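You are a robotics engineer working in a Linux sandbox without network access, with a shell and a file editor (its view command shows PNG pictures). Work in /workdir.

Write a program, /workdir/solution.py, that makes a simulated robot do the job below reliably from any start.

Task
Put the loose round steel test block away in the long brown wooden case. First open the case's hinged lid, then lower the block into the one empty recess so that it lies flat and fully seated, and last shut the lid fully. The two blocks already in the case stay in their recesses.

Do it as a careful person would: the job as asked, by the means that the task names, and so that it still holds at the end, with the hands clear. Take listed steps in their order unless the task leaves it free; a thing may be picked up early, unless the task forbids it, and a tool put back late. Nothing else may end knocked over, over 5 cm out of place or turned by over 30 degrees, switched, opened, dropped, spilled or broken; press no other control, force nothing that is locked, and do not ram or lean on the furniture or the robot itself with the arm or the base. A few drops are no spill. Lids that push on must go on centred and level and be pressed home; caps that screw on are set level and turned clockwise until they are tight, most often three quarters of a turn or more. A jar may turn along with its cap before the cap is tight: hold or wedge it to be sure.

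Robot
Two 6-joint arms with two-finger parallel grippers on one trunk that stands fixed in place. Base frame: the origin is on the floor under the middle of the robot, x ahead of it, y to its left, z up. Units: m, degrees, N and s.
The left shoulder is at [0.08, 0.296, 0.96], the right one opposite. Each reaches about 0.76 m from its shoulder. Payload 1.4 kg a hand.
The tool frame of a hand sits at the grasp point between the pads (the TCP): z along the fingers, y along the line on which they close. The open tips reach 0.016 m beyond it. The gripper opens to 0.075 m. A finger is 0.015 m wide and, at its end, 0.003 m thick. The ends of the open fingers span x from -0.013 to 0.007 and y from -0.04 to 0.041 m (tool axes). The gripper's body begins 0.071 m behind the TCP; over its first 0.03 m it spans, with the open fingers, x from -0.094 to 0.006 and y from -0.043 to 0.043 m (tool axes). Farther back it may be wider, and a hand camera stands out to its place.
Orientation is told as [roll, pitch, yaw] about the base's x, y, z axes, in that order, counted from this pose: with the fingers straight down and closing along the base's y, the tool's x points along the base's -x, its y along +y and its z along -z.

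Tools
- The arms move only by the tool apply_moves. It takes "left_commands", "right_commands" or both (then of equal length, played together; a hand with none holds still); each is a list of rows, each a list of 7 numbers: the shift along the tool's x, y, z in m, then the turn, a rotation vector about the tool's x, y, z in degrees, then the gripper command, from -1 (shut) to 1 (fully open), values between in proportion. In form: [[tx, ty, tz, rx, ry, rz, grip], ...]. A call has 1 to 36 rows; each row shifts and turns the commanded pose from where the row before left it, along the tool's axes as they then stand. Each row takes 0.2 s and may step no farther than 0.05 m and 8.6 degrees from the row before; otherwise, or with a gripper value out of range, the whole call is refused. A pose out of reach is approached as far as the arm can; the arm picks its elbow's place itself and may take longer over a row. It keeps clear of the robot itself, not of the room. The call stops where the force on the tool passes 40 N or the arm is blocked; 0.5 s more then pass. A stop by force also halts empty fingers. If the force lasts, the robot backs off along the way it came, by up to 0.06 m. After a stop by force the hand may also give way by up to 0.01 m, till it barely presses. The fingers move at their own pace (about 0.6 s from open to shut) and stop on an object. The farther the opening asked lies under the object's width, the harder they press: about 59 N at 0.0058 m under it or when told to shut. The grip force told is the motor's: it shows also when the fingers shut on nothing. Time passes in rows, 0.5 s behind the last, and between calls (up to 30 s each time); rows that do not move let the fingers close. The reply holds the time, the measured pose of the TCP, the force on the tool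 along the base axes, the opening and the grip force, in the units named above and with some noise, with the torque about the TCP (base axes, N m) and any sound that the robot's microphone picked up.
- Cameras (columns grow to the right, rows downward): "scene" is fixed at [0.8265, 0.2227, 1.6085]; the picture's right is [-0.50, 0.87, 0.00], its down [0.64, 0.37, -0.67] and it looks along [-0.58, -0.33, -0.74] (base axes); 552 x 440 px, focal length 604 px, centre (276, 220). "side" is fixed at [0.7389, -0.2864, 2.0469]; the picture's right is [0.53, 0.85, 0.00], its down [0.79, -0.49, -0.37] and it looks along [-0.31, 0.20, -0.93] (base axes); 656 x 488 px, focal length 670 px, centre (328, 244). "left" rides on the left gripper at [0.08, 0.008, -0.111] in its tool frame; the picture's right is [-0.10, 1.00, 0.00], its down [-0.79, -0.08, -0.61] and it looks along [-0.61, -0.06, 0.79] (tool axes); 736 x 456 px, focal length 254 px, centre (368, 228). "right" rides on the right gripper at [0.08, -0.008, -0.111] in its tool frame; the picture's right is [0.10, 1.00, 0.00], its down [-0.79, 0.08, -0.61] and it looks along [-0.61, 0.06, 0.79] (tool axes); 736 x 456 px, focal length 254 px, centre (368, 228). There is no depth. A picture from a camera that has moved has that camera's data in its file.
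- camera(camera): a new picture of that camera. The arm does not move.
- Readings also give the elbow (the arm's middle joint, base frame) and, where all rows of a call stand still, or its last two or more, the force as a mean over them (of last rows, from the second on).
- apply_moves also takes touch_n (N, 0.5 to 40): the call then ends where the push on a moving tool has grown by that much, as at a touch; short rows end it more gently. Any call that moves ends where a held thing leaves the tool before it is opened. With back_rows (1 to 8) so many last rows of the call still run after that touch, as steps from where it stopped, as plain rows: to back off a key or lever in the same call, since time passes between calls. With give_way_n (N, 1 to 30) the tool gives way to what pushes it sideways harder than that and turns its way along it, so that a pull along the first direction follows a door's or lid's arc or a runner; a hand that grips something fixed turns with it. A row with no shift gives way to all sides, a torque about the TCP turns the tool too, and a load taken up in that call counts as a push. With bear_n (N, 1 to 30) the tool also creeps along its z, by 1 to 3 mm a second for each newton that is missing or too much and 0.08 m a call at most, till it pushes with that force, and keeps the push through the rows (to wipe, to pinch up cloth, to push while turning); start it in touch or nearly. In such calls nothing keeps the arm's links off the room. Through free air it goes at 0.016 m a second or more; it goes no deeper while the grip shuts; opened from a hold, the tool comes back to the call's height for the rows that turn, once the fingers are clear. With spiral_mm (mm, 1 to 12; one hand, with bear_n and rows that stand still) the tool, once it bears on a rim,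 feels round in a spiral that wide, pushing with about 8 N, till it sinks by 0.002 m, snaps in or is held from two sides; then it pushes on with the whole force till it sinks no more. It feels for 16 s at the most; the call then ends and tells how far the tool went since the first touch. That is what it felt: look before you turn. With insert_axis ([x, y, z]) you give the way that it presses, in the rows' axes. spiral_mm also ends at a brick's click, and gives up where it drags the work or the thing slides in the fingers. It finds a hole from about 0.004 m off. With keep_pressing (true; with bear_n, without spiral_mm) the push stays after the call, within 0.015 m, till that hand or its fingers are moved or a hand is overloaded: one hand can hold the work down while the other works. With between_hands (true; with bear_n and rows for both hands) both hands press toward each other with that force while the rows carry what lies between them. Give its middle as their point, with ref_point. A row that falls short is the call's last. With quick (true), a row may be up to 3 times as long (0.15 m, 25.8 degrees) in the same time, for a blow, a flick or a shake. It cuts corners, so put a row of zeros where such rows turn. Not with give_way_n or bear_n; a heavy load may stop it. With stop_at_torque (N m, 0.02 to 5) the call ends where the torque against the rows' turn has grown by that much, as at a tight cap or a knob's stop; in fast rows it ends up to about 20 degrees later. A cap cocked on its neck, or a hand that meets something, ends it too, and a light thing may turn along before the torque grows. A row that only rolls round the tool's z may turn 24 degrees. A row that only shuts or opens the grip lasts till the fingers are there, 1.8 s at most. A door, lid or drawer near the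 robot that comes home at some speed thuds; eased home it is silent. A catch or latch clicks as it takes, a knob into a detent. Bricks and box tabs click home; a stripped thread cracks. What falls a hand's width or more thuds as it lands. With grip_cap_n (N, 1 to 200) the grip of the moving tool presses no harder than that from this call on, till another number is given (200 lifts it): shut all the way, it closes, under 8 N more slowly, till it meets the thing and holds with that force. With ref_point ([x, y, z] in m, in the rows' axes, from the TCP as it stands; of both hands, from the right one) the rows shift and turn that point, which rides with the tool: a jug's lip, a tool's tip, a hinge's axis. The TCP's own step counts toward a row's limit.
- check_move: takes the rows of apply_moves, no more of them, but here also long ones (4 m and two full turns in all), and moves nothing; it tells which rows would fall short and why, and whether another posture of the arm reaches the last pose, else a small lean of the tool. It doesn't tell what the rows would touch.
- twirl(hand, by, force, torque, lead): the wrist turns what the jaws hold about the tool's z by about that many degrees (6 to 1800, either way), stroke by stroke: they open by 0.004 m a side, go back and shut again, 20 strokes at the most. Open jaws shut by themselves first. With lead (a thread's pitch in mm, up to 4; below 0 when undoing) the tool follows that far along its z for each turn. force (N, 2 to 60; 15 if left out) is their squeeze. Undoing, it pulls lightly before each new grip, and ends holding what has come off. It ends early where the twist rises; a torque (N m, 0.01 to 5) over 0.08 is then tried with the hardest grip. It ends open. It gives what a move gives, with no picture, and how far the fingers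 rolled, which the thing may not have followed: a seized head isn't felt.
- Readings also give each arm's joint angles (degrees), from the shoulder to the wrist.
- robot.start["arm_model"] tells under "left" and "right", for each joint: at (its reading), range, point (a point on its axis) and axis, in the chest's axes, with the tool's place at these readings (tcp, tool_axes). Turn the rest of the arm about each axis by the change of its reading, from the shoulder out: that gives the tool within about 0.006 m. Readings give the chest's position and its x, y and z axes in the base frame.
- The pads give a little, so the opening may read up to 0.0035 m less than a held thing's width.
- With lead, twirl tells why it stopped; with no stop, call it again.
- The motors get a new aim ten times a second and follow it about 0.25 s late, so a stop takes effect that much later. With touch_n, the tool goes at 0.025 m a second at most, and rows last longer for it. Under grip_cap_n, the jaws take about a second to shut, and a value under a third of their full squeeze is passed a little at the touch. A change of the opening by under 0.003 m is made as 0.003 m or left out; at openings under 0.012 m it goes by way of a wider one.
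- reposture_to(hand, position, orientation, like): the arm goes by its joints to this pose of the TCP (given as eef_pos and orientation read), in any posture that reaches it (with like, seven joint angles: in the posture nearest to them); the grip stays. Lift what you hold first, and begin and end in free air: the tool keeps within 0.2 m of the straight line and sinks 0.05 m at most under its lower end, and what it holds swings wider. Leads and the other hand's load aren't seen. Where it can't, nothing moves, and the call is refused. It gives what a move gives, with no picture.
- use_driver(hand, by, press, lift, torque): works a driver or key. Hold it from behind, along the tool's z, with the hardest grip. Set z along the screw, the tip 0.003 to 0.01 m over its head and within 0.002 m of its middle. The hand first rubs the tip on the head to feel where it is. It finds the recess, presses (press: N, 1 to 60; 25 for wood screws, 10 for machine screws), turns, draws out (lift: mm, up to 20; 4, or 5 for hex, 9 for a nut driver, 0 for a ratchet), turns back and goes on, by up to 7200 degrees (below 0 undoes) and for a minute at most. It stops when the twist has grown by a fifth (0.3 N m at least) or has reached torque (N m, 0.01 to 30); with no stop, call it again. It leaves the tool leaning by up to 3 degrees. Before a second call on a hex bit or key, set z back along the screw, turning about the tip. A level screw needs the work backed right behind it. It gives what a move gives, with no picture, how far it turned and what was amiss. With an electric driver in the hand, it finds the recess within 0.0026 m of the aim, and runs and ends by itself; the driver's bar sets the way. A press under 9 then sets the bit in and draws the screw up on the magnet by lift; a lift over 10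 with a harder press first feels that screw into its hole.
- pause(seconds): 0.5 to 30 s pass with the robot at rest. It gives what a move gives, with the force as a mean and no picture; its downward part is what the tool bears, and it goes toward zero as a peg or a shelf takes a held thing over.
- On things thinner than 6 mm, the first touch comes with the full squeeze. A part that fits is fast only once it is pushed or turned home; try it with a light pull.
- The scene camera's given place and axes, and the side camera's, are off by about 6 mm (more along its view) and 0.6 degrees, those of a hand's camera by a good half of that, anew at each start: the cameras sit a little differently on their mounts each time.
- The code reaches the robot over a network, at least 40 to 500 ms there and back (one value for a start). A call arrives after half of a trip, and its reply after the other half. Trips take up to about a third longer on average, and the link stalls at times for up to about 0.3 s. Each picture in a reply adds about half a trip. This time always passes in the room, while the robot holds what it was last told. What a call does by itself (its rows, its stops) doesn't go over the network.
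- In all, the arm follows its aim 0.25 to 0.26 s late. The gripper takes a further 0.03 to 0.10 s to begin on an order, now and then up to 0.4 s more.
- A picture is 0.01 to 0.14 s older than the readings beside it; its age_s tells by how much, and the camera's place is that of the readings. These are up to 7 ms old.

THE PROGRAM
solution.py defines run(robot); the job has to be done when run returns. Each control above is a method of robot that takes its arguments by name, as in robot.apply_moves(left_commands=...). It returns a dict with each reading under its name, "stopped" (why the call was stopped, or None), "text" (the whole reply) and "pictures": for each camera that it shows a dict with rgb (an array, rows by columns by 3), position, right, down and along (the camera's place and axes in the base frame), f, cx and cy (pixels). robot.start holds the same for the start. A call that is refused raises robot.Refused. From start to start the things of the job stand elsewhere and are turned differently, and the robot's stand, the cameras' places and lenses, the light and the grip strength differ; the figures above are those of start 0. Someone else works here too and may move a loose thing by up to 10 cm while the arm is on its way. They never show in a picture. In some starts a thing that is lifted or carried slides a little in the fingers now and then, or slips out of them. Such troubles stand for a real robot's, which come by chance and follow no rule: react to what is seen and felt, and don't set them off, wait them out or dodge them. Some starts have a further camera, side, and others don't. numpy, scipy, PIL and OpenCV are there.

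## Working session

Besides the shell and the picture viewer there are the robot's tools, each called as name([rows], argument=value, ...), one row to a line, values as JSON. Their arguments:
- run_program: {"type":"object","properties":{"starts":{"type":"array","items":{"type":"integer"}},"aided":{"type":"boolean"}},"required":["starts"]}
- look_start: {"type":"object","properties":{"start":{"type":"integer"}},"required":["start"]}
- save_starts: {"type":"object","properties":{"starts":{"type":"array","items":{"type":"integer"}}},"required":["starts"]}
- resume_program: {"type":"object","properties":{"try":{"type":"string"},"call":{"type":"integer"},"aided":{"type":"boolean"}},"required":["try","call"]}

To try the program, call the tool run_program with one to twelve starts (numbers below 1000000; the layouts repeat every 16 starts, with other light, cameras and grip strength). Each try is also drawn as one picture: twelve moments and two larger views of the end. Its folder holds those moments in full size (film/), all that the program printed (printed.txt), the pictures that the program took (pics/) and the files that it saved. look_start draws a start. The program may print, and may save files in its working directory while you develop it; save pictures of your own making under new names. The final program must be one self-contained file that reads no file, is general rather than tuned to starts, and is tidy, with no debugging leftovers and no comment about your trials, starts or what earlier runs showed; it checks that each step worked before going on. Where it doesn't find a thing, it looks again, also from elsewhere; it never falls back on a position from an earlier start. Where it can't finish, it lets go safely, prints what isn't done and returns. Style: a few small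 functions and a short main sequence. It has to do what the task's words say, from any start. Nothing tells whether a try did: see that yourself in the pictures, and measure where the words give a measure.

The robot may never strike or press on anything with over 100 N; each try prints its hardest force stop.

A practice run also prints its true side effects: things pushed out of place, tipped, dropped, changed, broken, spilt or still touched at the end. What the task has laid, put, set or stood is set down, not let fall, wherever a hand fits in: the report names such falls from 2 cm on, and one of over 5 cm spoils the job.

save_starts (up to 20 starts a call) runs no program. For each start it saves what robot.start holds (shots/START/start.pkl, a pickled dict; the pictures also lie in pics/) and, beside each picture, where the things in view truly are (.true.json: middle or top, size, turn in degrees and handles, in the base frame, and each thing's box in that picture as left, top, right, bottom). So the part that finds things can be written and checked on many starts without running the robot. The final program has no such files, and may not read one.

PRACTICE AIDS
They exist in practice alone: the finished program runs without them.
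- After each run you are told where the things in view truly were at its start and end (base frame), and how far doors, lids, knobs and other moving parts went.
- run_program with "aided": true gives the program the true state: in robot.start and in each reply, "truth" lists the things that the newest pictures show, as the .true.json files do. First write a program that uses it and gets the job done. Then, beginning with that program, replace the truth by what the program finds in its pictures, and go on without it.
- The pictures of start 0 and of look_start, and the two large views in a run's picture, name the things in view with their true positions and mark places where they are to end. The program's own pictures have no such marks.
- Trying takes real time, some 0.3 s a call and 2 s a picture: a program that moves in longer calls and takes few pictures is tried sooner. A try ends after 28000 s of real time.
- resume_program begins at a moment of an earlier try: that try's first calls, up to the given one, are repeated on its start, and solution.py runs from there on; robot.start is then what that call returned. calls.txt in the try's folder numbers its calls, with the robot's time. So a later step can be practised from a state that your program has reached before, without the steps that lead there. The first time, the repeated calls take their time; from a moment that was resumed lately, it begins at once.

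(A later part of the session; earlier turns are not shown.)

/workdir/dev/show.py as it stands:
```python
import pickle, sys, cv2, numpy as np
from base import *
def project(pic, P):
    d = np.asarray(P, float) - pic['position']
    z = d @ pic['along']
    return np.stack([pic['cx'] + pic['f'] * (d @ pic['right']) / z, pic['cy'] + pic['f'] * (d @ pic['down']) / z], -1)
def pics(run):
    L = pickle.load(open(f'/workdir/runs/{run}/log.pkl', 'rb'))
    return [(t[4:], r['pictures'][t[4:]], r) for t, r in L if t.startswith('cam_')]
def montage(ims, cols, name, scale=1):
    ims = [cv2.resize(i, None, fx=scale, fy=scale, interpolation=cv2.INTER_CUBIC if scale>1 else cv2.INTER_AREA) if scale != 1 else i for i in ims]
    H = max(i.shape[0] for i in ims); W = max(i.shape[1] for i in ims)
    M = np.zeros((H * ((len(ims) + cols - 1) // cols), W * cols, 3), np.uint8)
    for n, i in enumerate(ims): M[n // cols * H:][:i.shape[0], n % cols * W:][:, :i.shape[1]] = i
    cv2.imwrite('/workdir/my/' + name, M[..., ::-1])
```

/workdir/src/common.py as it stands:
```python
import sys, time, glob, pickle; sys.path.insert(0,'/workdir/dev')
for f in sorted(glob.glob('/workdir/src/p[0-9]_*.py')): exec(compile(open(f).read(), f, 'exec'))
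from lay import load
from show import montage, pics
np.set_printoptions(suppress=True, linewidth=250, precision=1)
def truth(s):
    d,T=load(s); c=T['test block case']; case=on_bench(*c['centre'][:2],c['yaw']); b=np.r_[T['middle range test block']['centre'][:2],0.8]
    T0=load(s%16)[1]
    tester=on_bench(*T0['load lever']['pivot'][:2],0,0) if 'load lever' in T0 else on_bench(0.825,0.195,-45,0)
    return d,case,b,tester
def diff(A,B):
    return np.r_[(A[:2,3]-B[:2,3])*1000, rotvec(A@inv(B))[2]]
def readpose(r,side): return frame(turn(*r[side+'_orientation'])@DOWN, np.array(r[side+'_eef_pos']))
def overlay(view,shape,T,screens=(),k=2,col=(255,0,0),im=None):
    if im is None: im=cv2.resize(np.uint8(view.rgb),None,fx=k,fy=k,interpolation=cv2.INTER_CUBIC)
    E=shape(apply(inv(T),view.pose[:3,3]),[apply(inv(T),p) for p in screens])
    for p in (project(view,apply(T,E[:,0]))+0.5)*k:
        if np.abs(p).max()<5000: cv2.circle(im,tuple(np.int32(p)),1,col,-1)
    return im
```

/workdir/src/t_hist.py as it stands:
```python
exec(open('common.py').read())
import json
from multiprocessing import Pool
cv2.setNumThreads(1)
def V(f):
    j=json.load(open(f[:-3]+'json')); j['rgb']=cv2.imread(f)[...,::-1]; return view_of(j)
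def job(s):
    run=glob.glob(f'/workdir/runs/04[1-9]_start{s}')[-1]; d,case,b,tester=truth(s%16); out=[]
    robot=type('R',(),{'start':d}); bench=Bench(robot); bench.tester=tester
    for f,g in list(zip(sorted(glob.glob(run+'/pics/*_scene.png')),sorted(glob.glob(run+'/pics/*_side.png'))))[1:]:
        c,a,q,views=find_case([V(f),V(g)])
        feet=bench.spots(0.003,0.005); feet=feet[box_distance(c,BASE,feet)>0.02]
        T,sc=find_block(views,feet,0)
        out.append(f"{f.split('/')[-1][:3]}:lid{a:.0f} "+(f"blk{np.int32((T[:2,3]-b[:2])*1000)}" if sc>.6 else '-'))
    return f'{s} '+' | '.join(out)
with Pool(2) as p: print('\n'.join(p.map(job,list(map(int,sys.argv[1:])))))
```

```bash
cd /workdir/src; cat p[0-9]_*.py | diff - ../solution.py && diff bak/final4.py ../solution.py && echo same; python3 endpics.py 048 049; python3 t_hist.py 768 769 770 771 772 773 774 775 776 777 778 779 780 781 782 783
```

```text
same
768 006:lid0 blk[-1 10] | 041:lid105 blk[-1  7] | 074:lid105 - | 105:lid0 -
769 007:lid0 blk[13  5] | 040:lid105 blk[19 14] | 053:lid105 blk[ 31 -57] | 092:lid105 blk[ 331 -261] | 121:lid0 blk[ 337 -270]
770 007:lid0 blk[0 2] | 041:lid105 blk[2 4] | 058:lid105 blk[-26 -71] | 104:lid105 - | 151:lid105 - | 181:lid0 -
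771 007:lid0 blk[14 -2] | 036:lid105 blk[17 -5] | 077:lid105 - | 105:lid0 blk[ -54 -269]
772 006:lid0 blk[ -1 -10] | 043:lid105 blk[-1 -1] | 053:lid105 blk[ 64 -73] | 093:lid105 - | 122:lid0 -
773 007:lid0 blk[-4 -3] | 041:lid105 blk[-4 -3] | 083:lid105 - | 111:lid0 -
774 007:lid0 blk[  0 -18] | 040:lid105 blk[-3 -3] | 081:lid105 - | 110:lid0 -
775 007:lid0 blk[4 2] | 041:lid105 blk[4 2] | 080:lid105 - | 113:lid0 -
776 007:lid0 blk[-5 -9] | 032:lid105 blk[-5 -9] | 077:lid105 - | 106:lid0 -
777 006:lid0 blk[-7  8] | 041:lid105 blk[-1  5] | 091:lid105 - | 132:lid105 - | 163:lid0 -
778 006:lid0 blk[ 0 -9] | 041:lid82 blk[0 0] | 065:lid105 blk[3 5] | 107:lid105 blk[303  74] | 147:lid105 blk[303  71] | 172:lid82 blk[297  74] | 192:lid66 blk[333  71] | 200:lid66 blk[324  71] | 226:lid0 blk[297  74]
779 007:lid0 blk[ 6 -1] | 044:lid105 blk[  0 -13] | 085:lid105 - | 116:lid0 -
780 007:lid0 blk[0 0] | 041:lid105 blk[9 2] | 089:lid105 - | 098:lid105 - | 125:lid0 -
781 007:lid0 blk[-2  4] | 045:lid105 blk[-2  7] | 058:lid105 blk[90 19] | 076:lid105 blk[96 28] | 113:lid105 blk[42 76] | 152:lid105 - | 178:lid0 -
782 007:lid0 blk[-11   0] | 042:lid0 blk[-29 -14] | 097:lid0 - | 136:lid0 -
783 007:lid0 blk[-4  0] | 039:lid0 blk[-4 -3] | 073:lid105 blk[10 -3] | 114:lid105 - | 147:lid0 -
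```

View /workdir/my/ends.png

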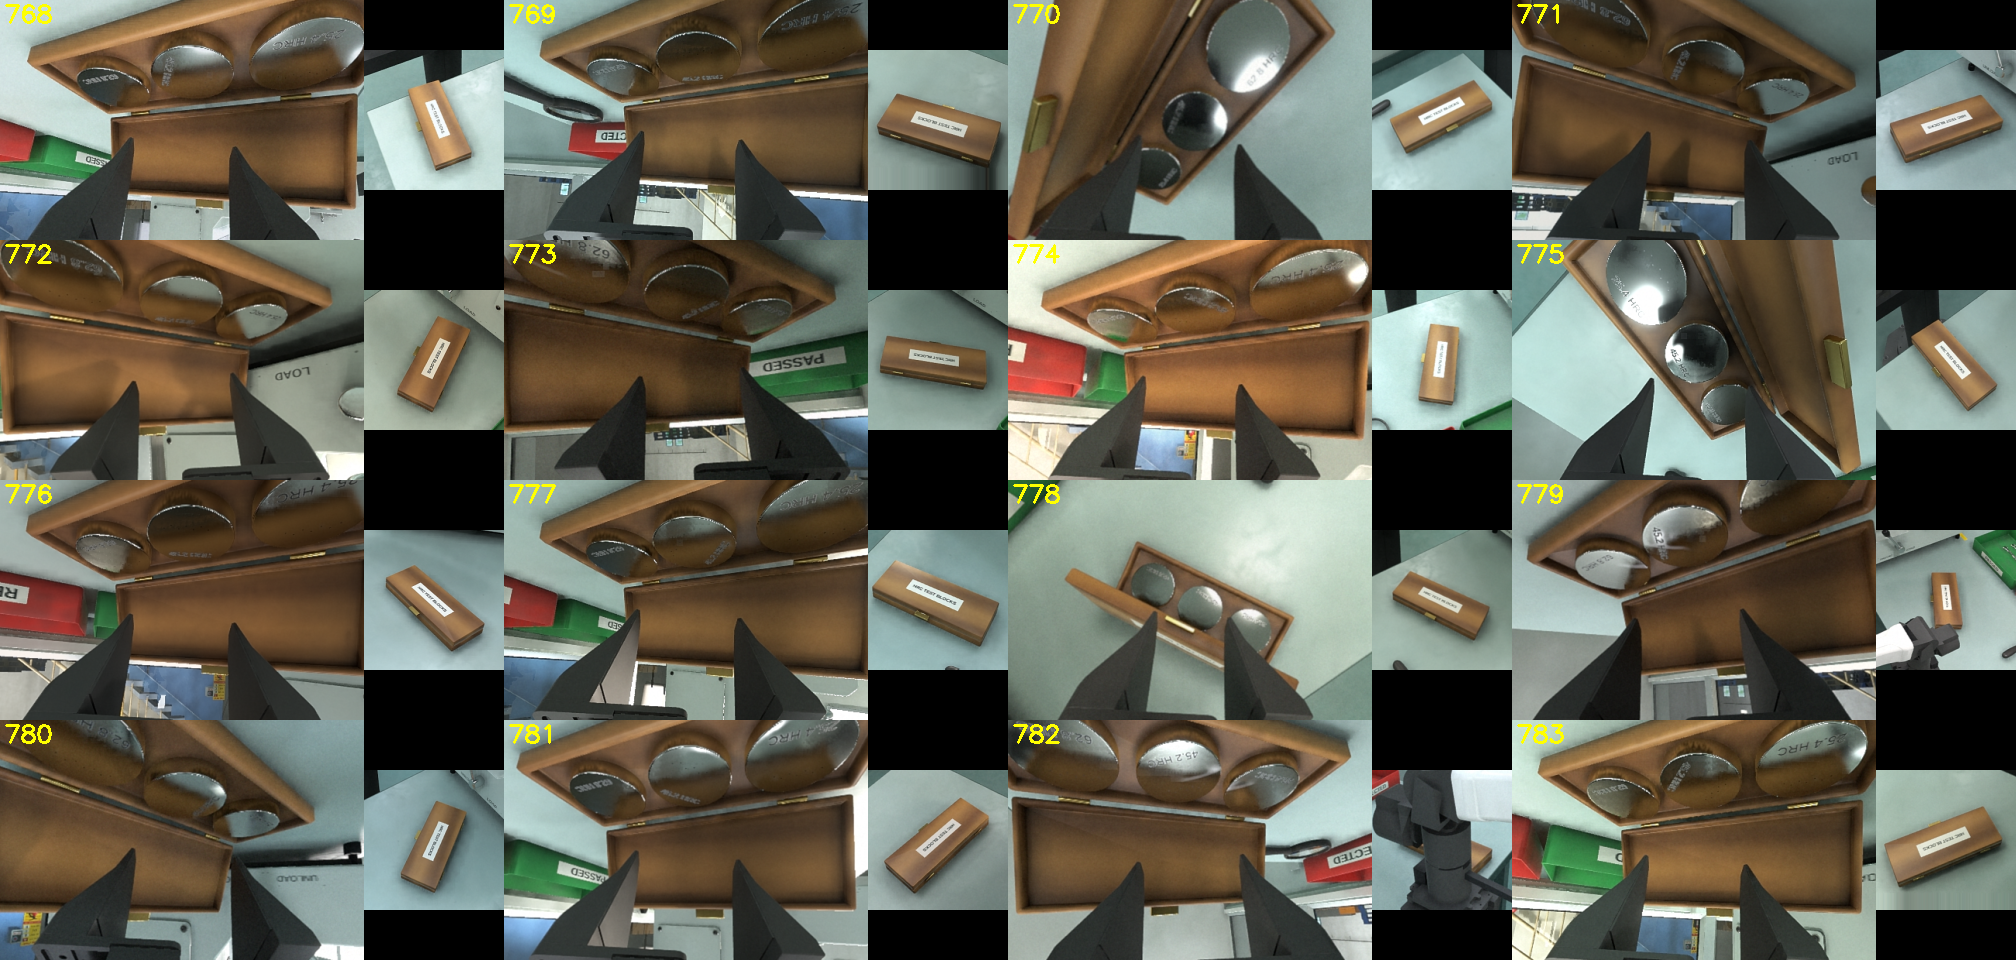

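```bash
cd /workdir; ls; ls -d runs/048* runs/049* 2>/dev/null | head; for s in 772 773 774 778 781 783 782 770 777; do d=$(find . -type d -path '*04[89]*' -name "*$s*" | head -1); echo "== $s $d"; cat $d/printed.txt; done
```

```text
bak
dev
my
pics
runs
shots
solution.py
src
start0
runs/048_start768
runs/048_start769
runs/048_start770
runs/048_start771
runs/048_start772
runs/048_start773
runs/048_start774
runs/048_start775
runs/049_start776
runs/049_start777
== 772 ./runs/048_start772
Trying again: the block does not show as expected
Trying again: stopped in row 21 (left hand): the held thing left the tool; the commanded pose is now the measured one
== 773 ./runs/048_start773
Trying again: stopped in row 34 (left hand): the held thing left the tool; the commanded pose is now the measured one
== 774 ./runs/048_start774
Trying again: stopped in row 36 (right hand): the held thing left the tool; the commanded pose is now the measured one
== 778 ./runs/049_start778
Trying again: stopped in row 33 (right hand): the held thing left the tool; the commanded pose is now the measured one
Trying again: the fingers missed the lid's tab
Trying again: the fingers missed the lid's tab
Trying again: the lid does not stand as expected
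Trying again: stopped in row 5 (right hand): the held thing left the tool; the commanded pose is now the measured one
== 781 ./runs/049_start781
Trying again: the block does not show as expected
Trying again: stopped in row 3 (left hand): the held thing left the tool; the commanded pose is now the measured one
== 783 ./runs/049_start783
Trying again: stopped in row 11 (right hand): the held thing left the tool; the commanded pose is now the measured one
Trying again: stopped in row 3 (right hand): the held thing left the tool; the commanded pose is now the measured one
== 782 ./runs/049_start782
== 770 ./runs/048_start770
Trying again: the block does not show as expected
== 777 ./runs/049_start777
```

```bash
cd /workdir/src; cat strip.py; cat t_hist.py
```

```text
import sys,glob,cv2,numpy as np
sys.path.insert(0,'/workdir/dev')
from show import montage
run=glob.glob(f'/workdir/runs/*_start{sys.argv[1]}')[-1]; ims=[]
lo,hi=(int(a) for a in sys.argv[2:4]) if len(sys.argv)>2 else (0,999)
for f in sorted(glob.glob(run+'/pics/*.png')):
    n=f.split('/')[-1][:-4]
    if not lo<=int(n[:3])<=hi or 'scene' in n: continue
    im=cv2.resize(cv2.imread(f)[...,::-1],(330,220),interpolation=cv2.INTER_AREA).copy(); cv2.putText(im,n,(3,18),0,.6,(255,255,0),2); ims.append(im)
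montage(ims,6,'strip.png')
exec(open('common.py').read())
import json
from multiprocessing import Pool
cv2.setNumThreads(1)
def V(f):
    j=json.load(open(f[:-3]+'json')); j['rgb']=cv2.imread(f)[...,::-1]; return view_of(j)
def job(s):
    run=glob.glob(f'/workdir/runs/04[1-9]_start{s}')[-1]; d,case,b,tester=truth(s%16); out=[]
    robot=type('R',(),{'start':d}); bench=Bench(robot); bench.tester=tester
    for f,g in list(zip(sorted(glob.glob(run+'/pics/*_scene.png')),sorted(glob.glob(run+'/pics/*_side.png'))))[1:]:
        c,a,q,views=find_case([V(f),V(g)])
        feet=bench.spots(0.003,0.005); feet=feet[box_distance(c,BASE,feet)>0.02]
        T,sc=find_block(views,feet,0)
        out.append(f"{f.split('/')[-1][:3]}:lid{a:.0f} "+(f"blk{np.int32((T[:2,3]-b[:2])*1000)}" if sc>.6 else '-'))
    return f'{s} '+' | '.join(out)
with Pool(2) as p: print('\n'.join(p.map(job,list(map(int,sys.argv[1:])))))
```

```bash
cd /workdir; ls runs/049_start782 runs/049_start782/film; for s in 048_start772 048_start773 048_start774 049_start778 049_start781 049_start783; do echo "== $s"; grep -n -B3 -A3 -i "left the tool" runs/$s/calls.txt | cut -c1-220; done; head -5 runs/049_start783/calls.txt | cut -c1-250
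```

```text
runs/049_start782:
calls.txt
film
film.png
pics
printed.txt
solution.py

runs/049_start782/film:
00_0s.png
01_14s.png
02_38s.png
03_63s.png
04_86s.png
05_119s.png
06_137s.png
07_166s.png
08_205s.png
09_240s.png
10_288s.png
11_320s.png
== 048_start772
== 048_start773
== 048_start774
== 049_start778
== 049_start781
== 049_start783
1 3.8 s apply_moves
2 7.2 s apply_moves
3 10.1 s apply_moves
4 13.7 s apply_moves
5 13.9 s camera
```

```bash
cd /workdir/src; cat p6_job.py; cat p5*.py
```

```text
# ---------------------------------------------------------------- the job

class Bench:
    """The robot's arms and what is known of the things in front of them."""

    def __init__(self, robot):
        self.robot, self.arms = robot, [Arm(robot, side) for side in ('right', 'left')]
        self.tester = self.case = self.angle = self.block = None
        self.rear = np.zeros(3)  # toward the hinge; the longer, the surer
        self.recess, self.seen_inside = RECESSES[0], False
        self.seated, self.tries = False, 0  # trips to the recess so far
        self.misses = []  # places where the block seemed to be but could not be taken

    def boxes(self, arm, angle=None):
        """What the arm has to keep off; with the lid's angle, the case too."""
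        boxes = [(self.tester, box) for box in TESTER] + [(np.eye(4), box) for box in TRUNK]
        boxes += [(frame(at=other.home[:3, 3]), PARKED) for other in self.arms if other is not arm]
        return boxes if angle is None else boxes + [(self.case, BASE), (self.case @ lid_frame(angle), LID)]

    def done(self):
        return self.seated and not self.angle

    def try_other_side(self):
        """Takes the shut case to be the other way round, unless its inside has been seen."""
        if not self.seen_inside:
            self.rear = -SURE * self.case[:3, 1]

    def block_at_case(self):
        return box_distance(self.case, BASE, self.block[:3, 3]) < RADIUS

    def beside_others(self, points):
        """How far the points lie beside the two blocks that stay, seen from above."""
        others = apply(self.case, RECESSES[(RECESSES != self.recess).any(1)])
        return norm((points[..., None, :] - others)[..., :2], axis=-1).min(-1) - RADIUS

    def clearance(self, points):
        """How far the points lie beside or over the case's walls and the blocks that stay."""
        height = points[..., 2] - BENCH
        walls = np.maximum(np.abs(box_distance(self.case, WALLS, points)) - WALL, height - RIM)
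        return np.minimum(walls, np.maximum(self.beside_others(points), height - FLOOR - THICK))

    def ground(self, points):
        """The height of what lies under the points: a block that stays, the bench, a wall or the case's floor."""
        out = box_distance(self.case, WALLS, points)
        parts = [self.beside_others(points) < 0, out > WALL, out > -WALL]
        return BENCH + np.select(parts, [FLOOR + THICK, 0, RIM], FLOOR)

    def spots(self, step, margin):
        """Places on the free part of the bench, at least `margin` from its edges and the tester."""
        xs, ys = np.arange(margin - 0.19, 0.25, step), np.arange(margin - 0.65, -margin, step)
        return apply(self.tester, grid(xs, ys, [BENCH]))


def travel(bench, arm, goal):
    """Takes the hand to the goal by a free way."""
    route, ease = plan_route(arm, goal, bench.boxes(arm, bench.angle))
    if ease.min() < min(ease[0], ease[-1], ROOMY) - 0.25:
        arm.mishaps += 1
        raise Trouble(f'no free way for the {arm.side} arm')
    arm.drive(arm.joints_for(route[1:]), 0.03)
    arm.check_at(goal, 0.04)


def set_down(arm):
    """Lowers the block till it sinks no more, and lets go."""
    start, heights = arm.tool(), [np.inf] * 4 + [0.0]
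    while heights[-5] - heights[-1] > 0.004:
        arm.drive(arm.joints_for(raised(start, heights[-1] - 0.005)[None]), 0.003)
        heights.append((arm.tool() - start)[2, 3])
    arm.open(RELEASE)


def draw_in(arm):
    """Parks an arm before the bench is known: first toward its shoulder, then round."""
    now, home = arm.joints(arm.read), arm.joints(arm.home)
    arm.sweep(np.r_[now[0], home[1:5], now[5]])
    arm.sweep(home)


def withdraw(bench):
    """Lets go, lifts the hands clear and parks them."""
    for arm in bench.arms:
        if arm.holds_block():
            set_down(arm)
        if arm.grip < 0:
            arm.open(0.05)
        if bench.tester is None:
            draw_in(arm)
        elif norm((arm.read - arm.home)[:3, 3]) > 0.06:
            arm.move(raised(arm.tool(), np.clip(BENCH + 0.08 - arm.tool()[2, 3], 0.025, HOVER)), within=0.009)
            arm.drive(arm.joints_for(plan_route(arm, arm.home, bench.boxes(arm, bench.angle))[0][1:]), 0.03)
        arm.forget()


def look_from(bench, place):
    """A view of the bench from a hand that is held at that place."""
    goal = frame(turn(y=-20) @ DOWN, place)
    arm = max(bench.arms, key=lambda arm: arm.ease(goal, bench.boxes(arm)))
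    travel(bench, arm, goal)
    view = arm.look()
    withdraw(bench)
    return view


def locate_case(bench, views):
    """Finds the case, its hinge's side and its lid's angle; returns the rating and the views, aligned on the case."""
    case, angle, score, views = find_case(views)
    if score < 0.4:
        return 0.0, views
    bench.rear = case[:3, 1] * (SURE if angle else case[:3, 1] @ bench.rear + right_way_round(views, case))
    bench.case = case if case[:3, 1] @ bench.rear > 0 else case @ ABOUT
    if bench.angle is None or abs(bench.angle - angle) > 16:
        bench.angle = angle
    if angle == OPEN and not bench.seen_inside:
        bench.recess, bench.seen_inside = find_recess(views, bench.case), True
    return min(score + 0.15, 0.6 + norm(bench.rear)), views


def locate_block(bench, views):
    """Finds the loose block on the bench, or in the case once it has been carried there; returns the rating."""
    feet = bench.spots(0.002, 0.005)
    if bench.tries:
        feet[:, 2], doubt = bench.ground(feet), 0.3 * (bench.beside_others(feet) < 0.003)
    else:
        doubt = 1.0 * (box_distance(bench.case, BASE, feet) < 0.01)
    for miss in bench.misses:
        doubt += 0.08 * (norm(feet - miss, axis=1) < 0.02)
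    block, score = find_block(views, feet, doubt)
    if score > (0.62 if bench.angle and not bench.tries else 0.45) and len(bench.misses) < 6:
        bench.block = block
    elif bench.misses:
        bench.block = None
    return score


def locate(bench, views):
    """Finds the case and, unless it is seated, the block; returns the poorer of their ratings."""
    score, views = locate_case(bench, views)
    return min(score, locate_block(bench, views)) if score and not bench.seated else score


def survey(bench):
    """Looks over the bench with the fixed cameras, and with the hands' cameras where a doubt is left."""
    names = [name for name in bench.robot.start['pictures'] if name not in ('left', 'right')]
    views = [view_of(bench.robot.camera(camera=name)['pictures'][name]) for name in names]
    if bench.tester is None:
        bench.tester = find_tester(views, [arm.look() for arm in bench.arms])
    score = locate(bench, views)
    for place in VANTAGES:
        if score < 0.72:
            views.append(look_from(bench, place))
            score = locate(bench, views)
    if score == 0:
        raise Trouble('the case is not to be seen')


def sight_case(bench, arm, slack, lid_near=None):
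    """Corrects the arm by the case's outline in its camera; given a rough angle, it also tells where the lid rests."""
    view, fits = arm.look(), []
    for angle in [bench.angle] if lid_near is None else [rest for rest in RESTS if abs(rest - lid_near) < 60]:
        seen, share = fit(view, woodiness(view), partial(case_outline, angle), bench.case, slack, arm.screens())
        favour = 0.1 if angle == lid_near else 0.06 * (angle in (0, OPEN))  # from behind, near angles look alike
        fits.append((share + favour, angle, seen))
    share, angle, seen = max(fits, key=lambda item: item[0])
    if share < 0.55:
        raise Trouble('the case does not show as expected')
    bench.angle = angle
    arm.correct(bench.case, seen)
    return view._replace(pose=bench.case @ inv(seen) @ view.pose)


def sight_block(bench, arm, slack, least):
    """Corrects the arm by the block's rim in its camera, of which at least that share has to show."""
    view = arm.look()
    seen, share = fit(view, shading(view), block_outline, bench.block, slack, arm.screens())
    if share < least:
        raise Trouble('the block does not show as expected')
    arm.correct(bench.block, seen)


def resting_poses(bench, feet):
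    """How the block can lie at those places: on or against what stands there, or flat on the case's floor."""
    under = np.concatenate([ring(radius, 0, 24) for radius in np.linspace(0.002, 0.03, 8)])
    tilts = turn(*grid(*[np.linspace(-30, 30, 25)] * 2).T)
    heights = (bench.ground(feet[:, None] + under)[:, None] - tilts[:, 2] @ under.T).max(-1)
    lowest = frame(tilts[heights.argmin(1)], vector(*feet.T[:2], heights.min(1)))
    inside = feet[box_distance(bench.case, WALLS, feet) < WALL - RADIUS]
    return np.r_[lowest, frame(at=vector(*inside.T[:2], BENCH + FLOOR))]


def inspect(bench, arm):
    """Measures how the block lies in or at the case, and whether it is seated."""
    view, recess = sight_case(bench, arm, ROUGH), apply(bench.case, bench.recess)
    image, screens, block = shading(view), arm.screens(), bench.block
    for _ in range(2):
        poses = resting_poses(bench, block[:3, 3] + grid(*[np.linspace(-0.024, 0.024, 13)] * 2, [0]))
        fits = [snap(view, image, block_outline, pose, RESTING, screens, np.zeros(6), 5) for pose in poses]
        block, share = max(fits, key=lambda item: item[1])
    if share < 0.6 or bench.clearance(block[:3, 3]) < -THICK / 2:
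        raise Trouble('the loose block does not show as expected')
    bench.block, bench.seated = block, norm(block[:3, 3] - recess) < min(0.003 + 0.001 * bench.tries, 0.008)


def examine(bench):
    """Holds a hand over a block that lies in or at the case, and inspects it."""
    way, = plan_carries(bench, raised(bench.block, 0.02), [apply(bench.case, bench.recess)], OPEN)
    way.arm.open(SPAN)
    travel(bench, way.arm, raised(way.pick, LIFT))
    inspect(bench, way.arm)
    withdraw(bench)


def grip_tab(bench, arm, stations):
    """Closes in on the lid's tab by sight and pinches it by its ends; returns the joints' sag in free air."""
    hover, near, on_tab = (bench.case @ pinch(*station)[0] for station in stations[:3])
    arm.open(0.05)
    travel(bench, arm, hover)
    view = sight_case(bench, arm, ROUGH, bench.angle)
    if abs(bench.angle - stations[0, 0]) > 2:
        raise Trouble('the lid does not stand as expected')
    arm.move(near, within=0.001)
    free_sag = arm.sag()
    for _ in range(2):
        sight_case(bench, arm, FINE)
        arm.move(on_tab, within=0.001)
    arm.open(0, force=14)
    if abs(arm.width - TAB_WIDTH) > 0.005:
        if brass(view, bench.case, ON_TAB) < 0.15:
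            bench.try_other_side()
        raise Trouble("the fingers missed the lid's tab")
    return free_sag


def swing_lid(bench, end):
    """Carries the lid round toward that angle by its tab and looks where it has come to rest."""
    _, ease, arm, stations = plan_swing(bench, end)
    if ease < -0.2:
        bench.try_other_side()
        raise Trouble("no arm can work the lid's tab")
    free_sag = grip_tab(bench, arm, stations)
    try:
        arm.drive(arm.joints_for(bench.case @ arc(stations[2:-2])), 0.012, free_sag)
    finally:
        arm.open(0.045)
        _, behind, above = apply(inv(bench.case) @ arm.tool(), TIP) - HINGE
        sight_case(bench, arm, FINE, np.degrees(np.arctan2(above, -behind)))
    for station in stations[-2:]:
        arm.move(bench.case @ pinch(*station)[0], within=0.01)
    bench.misses.clear()
    if bench.angle and not stations[-1, 0]:  # the block may be propping the lid up
        bench.seated = False


def pick_up(bench, arm, grasp):
    """Closes in on the block by sight, grips it by its rim and lifts it."""
    arm.open(SPAN)
    travel(bench, arm, raised(grasp, HOVER))
    for height, slack, least in ((0.025, ROUGH, max(0.9 - 0.1 * len(bench.misses), 0.6)), (0, FINE, 0.6)):
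        if bench.block_at_case():
            sight_case(bench, arm, slack)
        else:
            sight_block(bench, arm, slack, least)
        arm.move(raised(grasp, height, bench.block[:3, 2]))
    arm.check_at(grasp, 0.005)
    arm.open(0)
    if not arm.holds_block():
        raise Trouble('the fingers missed the block')
    bench.misses.clear()
    arm.move(raised(grasp, LIFT), within=0.01)


def put_down(bench, way):
    """Carries the held block to its goal and lets go; one that is put into the recess is checked there."""
    arm, to_recess = way.arm, box_distance(bench.case, BASE, way.goal) < 0
    bench.tries += to_recess
    try:
        travel(bench, arm, raised(way.place, LIFT))
        for height, slack in ((0.018, ROUGH), (0.003, FINE), (0.002, FINE)) if to_recess else ():
            sight_case(bench, arm, slack)
            arm.move(raised(way.place, height), within=0.001)
    except Trouble:
        if arm.holds_block():
            travel(bench, arm, raised(way.pick, LIFT))
        raise
    if to_recess:
        arm.open(RELEASE)
    else:
        set_down(arm)
    arm.move(raised(way.place, HOVER), within=0.02)
    bench.block = frame(at=way.goal)
    if to_recess:
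        inspect(bench, arm)


def carry_block(bench):
    """Takes the block on its next trip, unless a close look shows it seated."""
    bench.misses.append(bench.block[:3, 3])
    if bench.block_at_case():
        examine(bench)
        if bench.seated:
            return
    way = plan_carry(bench, bench.angle)
    if way.ease + 0.1 * way.arm.mishaps < -0.1:
        raise Trouble('no arm can take the block')
    pick_up(bench, way.arm, way.pick)
    put_down(bench, way)


def lid_wanted(bench):
    """The lid's angle that the next step calls for."""
    if bench.seated:
        return 0
    if 0 < bench.angle < AJAR:
        return OPEN
    if bench.block is None:  # the lid may be hiding it
        return 0 if bench.angle else OPEN
    ease = plan_carry(bench, OPEN).ease
    in_the_way = ease < 0.15 and not bench.block_at_case() and plan_carry(bench, 0).ease > ease + 0.1
    return 0 if in_the_way else OPEN


def run(robot):
    bench = Bench(robot)
    for _ in range(24):
        try:
            withdraw(bench)
            survey(bench)
            if bench.done():
                return
            angle = lid_wanted(bench)
            if angle == bench.angle:
                carry_block(bench)
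            else:
                swing_lid(bench, angle)
        except (Trouble, robot.Refused) as trouble:
            print('Trying again:', trouble)
    with suppress(Trouble, robot.Refused):
        withdraw(bench)
    if not bench.done():
        print('Not done:', 'shutting the lid' if bench.seated else 'seating the block and shutting the lid on it')
# ---------------------------------------------------------------- planning

def plan_route(arm, goal, boxes):
    """Poses from here to the goal and their ease: the joints' straight way, bowed by random trials."""
    line = arm.pose(np.linspace(arm.joints(arm.tool()), arm.joints(goal), 25))
    waves = np.sin(np.pi * np.outer(np.linspace(0, 1, 25), [1, 2, 3])) / [1, 2, 3]
    bow = np.zeros((1, 3, 3))
    for size in np.geomspace(0.1, 0.005, 16):
        bows = np.r_[bow, bow + RANDOM.normal(0, size, (24, 3, 3))]
        routes = frame(at=waves @ bows) @ line
        ease = arm.ease(routes, boxes, passing=True)
        best = (np.exp(-4 * ease).mean(1) + 0.3 * norm(bows, axis=(1, 2))).argmin()
        bow = bows[best, None]
    return routes[best], ease[best]


def pinch(angle, gap, flip, tilt, skew):
    """Poses in the case's frame that hold the lid's tab by its ends, or stand `gap` off; and how well they hold it.

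    The tab turns between the very tips of the fingers, whose corners have to clear the lid's front."""
    lid, attack = lid_frame(angle), np.radians(tilt + angle)
    R = spin(np.expand_dims(skew, -1) * lid[..., :3, 1]) @ turn(x=tilt) @ turn(z=90 + flip) @ DOWN
    inward = np.einsum('...ij,...i', R, lid[..., :3, 1])
    out = np.minimum(TAB[1], LID[0, 1] - 0.001 - (inward @ (FINGERTIP - TIP).T).max(-1))
    stagger = TAB_WIDTH / 2 * np.sin(np.radians(np.abs(skew)))
    at = apply(lid, vector(0, out, TAB[2] - stagger * np.cos(attack))[..., None, :])[..., 0, :]
    hold = np.minimum(2 - np.abs(stagger * np.sin(attack)) / 0.004, (out + 0.064) / 0.004)
    near = np.minimum(gap, NEAR)
    return frame(R, at + vector(0, -0.6 * near, near), TIP + vector(0, 0, gap - near)), np.where(gap > 0, 2, hold)


Swing = namedtuple('Swing', 'cost ease arm stations')


def best_swing(bench, arm, start, end):
    """The arm's roomiest stations (arguments of `pinch`) for swinging the lid from one angle to another."""
    case, boxes = bench.case, bench.boxes(arm)
    angles, gaps = np.pad(np.linspace(start, end, 12), 2, 'edge'), np.r_[HOVER, NEAR, np.zeros(12), NEAR, HOVER]
    styles = grid([0, 180], np.arange(-90, 91, 5), np.arange(-30, 31, 6))
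    T, hold = pinch(angles, gaps, *styles.T[..., None])
    ease = np.minimum(hold, arm.ease(case @ T, boxes + [(case, BASE), (case @ lid_frame(angles), LID)], 0.045))
    twist = np.interp(styles[:, 1:2] + angles, [0, 50, 140, 155, 185], [0.2, 0, 0, 0.06, 0.5])
    twist += np.abs(styles) @ [[1e-4], [0], [1 / 150]]
    costs = np.exp(np.where(gaps == HOVER, 1, 0) - 3 * ease) + 1000 * (ease < 0.1) + twist * (gaps == 0)
    change = np.abs(styles[:, None] - styles)
    jumps = change ** 2 @ [0, 2e-4, 6e-4] + 1e6 * (change > [0, 15, 6]).any(-1)
    total, routes = costs[:, 0], np.arange(len(styles))[:, None]
    for cost in costs.T[1:]:
        before = (total + jumps).argmin(1)
        total, routes = (total + jumps).min(1) + cost, np.c_[routes[before], np.arange(len(styles))]
    route = routes[total.argmin()]
    least = ease[route, np.arange(len(route))].min()
    return Swing(total.min() + 2 * arm.mishaps, least, arm, np.c_[angles, gaps, styles[route]])


def plan_swing(bench, end):
    """The lid's next swing: to that angle, or only till it stands upright where two grips do better than one."""
    def best(*angles):
        return min((best_swing(bench, arm, *angles) for arm in bench.arms), key=lambda swing: swing.cost)

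    whole = best(bench.angle, end)
    if whole.ease > 0.8 or abs(bench.angle - UPRIGHT) < 10:
        return whole
    first, second = best(bench.angle, UPRIGHT), best(UPRIGHT, end)
    return first if min(first.ease, second.ease) > whole.ease + 0.1 else whole


def arc(stations):
    """Poses that carry the tab through the stations: to upright, to just short of the stop, or slowly right home."""
    angles = stations[:, 0]
    if angles[-1] == UPRIGHT:
        steps = np.linspace(angles[0], UPRIGHT, int(np.ptp(angles) / 4) + 1)[1:]
    elif angles[-1] == OPEN:
        steps = np.r_[angles[0] + 4:90:4.5, 90:100]
    else:
        steps = np.r_[angles[0] - 4:14:-4.5, min(angles[0], 14):4:-1, 4:-4:-0.4]
    rising = stations[np.argsort(angles)].T
    return pinch(steps, *(np.interp(steps, rising[0], column) for column in rising[1:]))[0]


def best_grasps(bench, arm, blocks, angle):
    """For each tilt of the hand and each pose of the block: the roomiest grasp and its ease."""
    tilts, headings = np.array([0, 10, 20, 30, 35, 40, 45, 50])[:, None, None], np.arange(0, 360, 10)
    height = 0.0015 + 0.01 * np.sin(np.radians(tilts + 45))
    T = blocks[:, None] @ frame(turn(y=-tilts, z=headings) @ DOWN, height[..., None] * UP, PAD)
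    boxes, pads = bench.boxes(arm, angle), apply(T, PAD + grid([-0.007, 0.007], [-0.039, 0.039], [0]))
    gap = bench.clearance(pads - 0.007 * UP).min(-1)
    sight = np.linspace(apply(raised(T, LIFT), arm.lens[:3, 3]), apply(T, PAD), 12)
    in_sight = box_distance(bench.case @ lid_frame(angle), LID, sight).min(0) / 0.02 - 0.5
    ease = np.min([arm.ease(T, boxes, 0.07), arm.ease(raised(T, LIFT), boxes), 0.2 + gap / 0.008, in_sight], axis=0)
    best = ease.argmax(2)[..., None]
    return np.take_along_axis(T, best[..., None, None], 2)[:, :, 0], np.minimum(ease.max(2), 1) - tilts[..., 0] / 500


Carry = namedtuple('Carry', 'ease arm pick place goal')


def plan_carries(bench, block, goals, angle):
    """For each goal, the roomiest way to lay the block level there from the given pose, with the lid at that angle."""
    options = []
    for arm in bench.arms:
        for T, ease in zip(*best_grasps(bench, arm, np.array([block, *(frame(at=goal) for goal in goals)]), angle)):
            options.append([Carry(min(ease[0], ease[i]) - 0.1 * arm.mishaps, arm, T[0], T[i], goal)
                            for i, goal in enumerate(goals, 1)])
    return [max(ways, key=lambda way: way.ease) for ways in zip(*options)]


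def plan_carry(bench, angle):
    """The block's next trip, with the lid at that angle: into the recess, or to a spot from which that is easier."""
    foot, recess = bench.block[:3, 3], apply(bench.case, bench.recess)
    ways = plan_carries(bench, bench.block, [recess], OPEN) if angle else []
    if not ways or ways[0].ease < 0.5:
        spots = bench.spots(0.04, 0.06)
        spots = spots[(box_distance(bench.case, BASE, spots) > 0.07) & (norm(spots - foot, axis=1) > 0.04)]
        spots = spots[np.argsort(norm(spots - foot, axis=1))[:48:2]]
        onwards = plan_carries(bench, frame(at=recess), spots, OPEN)
        for there, onward in zip(plan_carries(bench, bench.block, spots, angle), onwards):
            ways.append(there._replace(ease=min(there.ease, onward.ease) - 0.1 - 0.5 * norm(there.goal - foot)))
    return max(ways, key=lambda way: way.ease)
```

View /workdir/runs/049_start782/film.png

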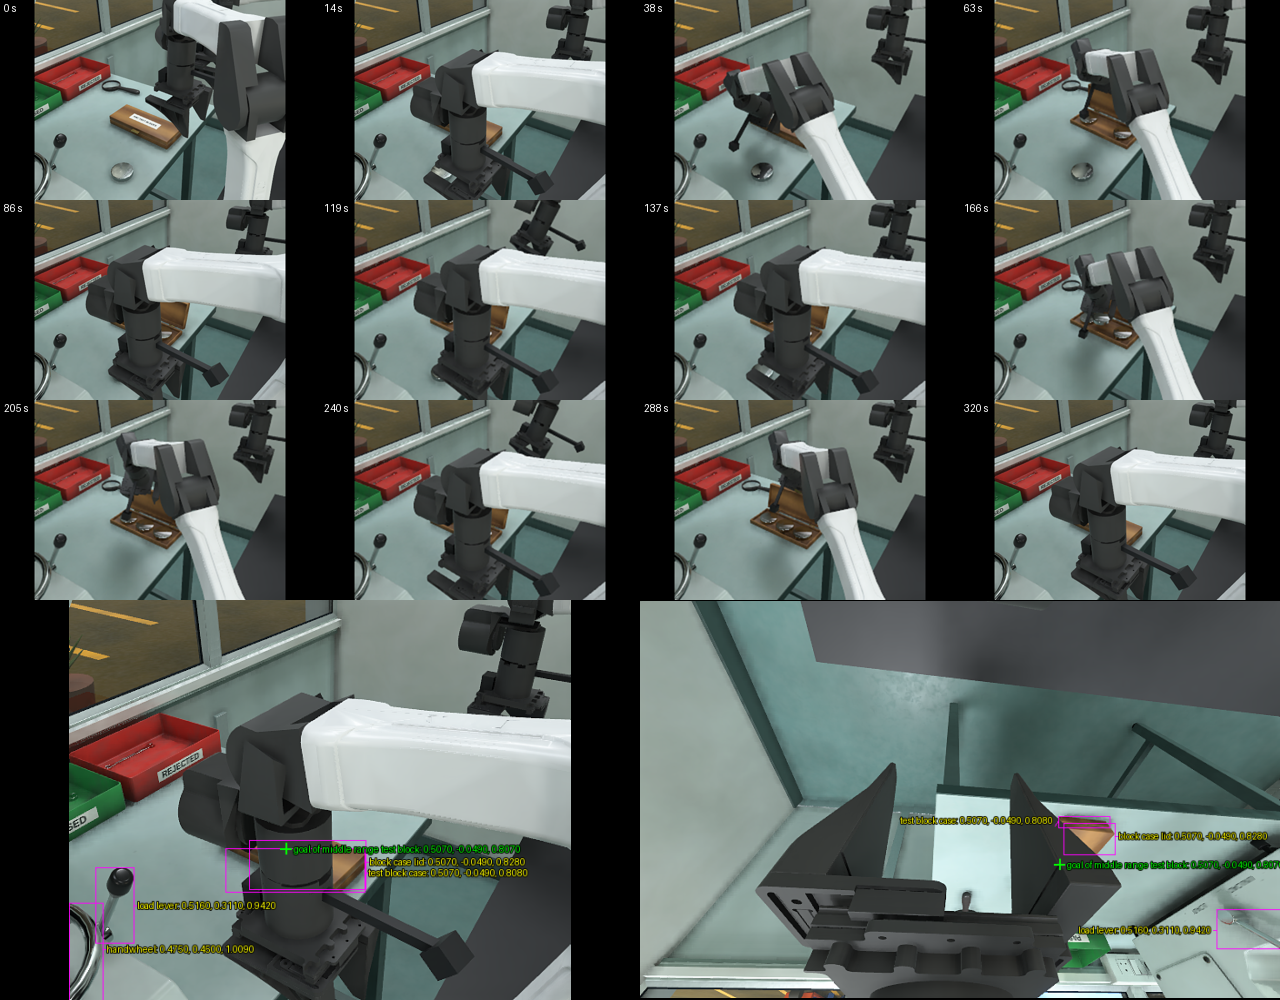

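```bash
cd /workdir/src; for s in 772 773 774 778 781 783 782; do python3 strip.py $s; cp ../my/strip.png ../my/strip_$s.png; done; ls ../my/strip_7[78]*.png
```

```text
../my/strip_772.png
../my/strip_773.png
../my/strip_774.png
../my/strip_778.png
../my/strip_781.png
../my/strip_782.png
../my/strip_783.png
```

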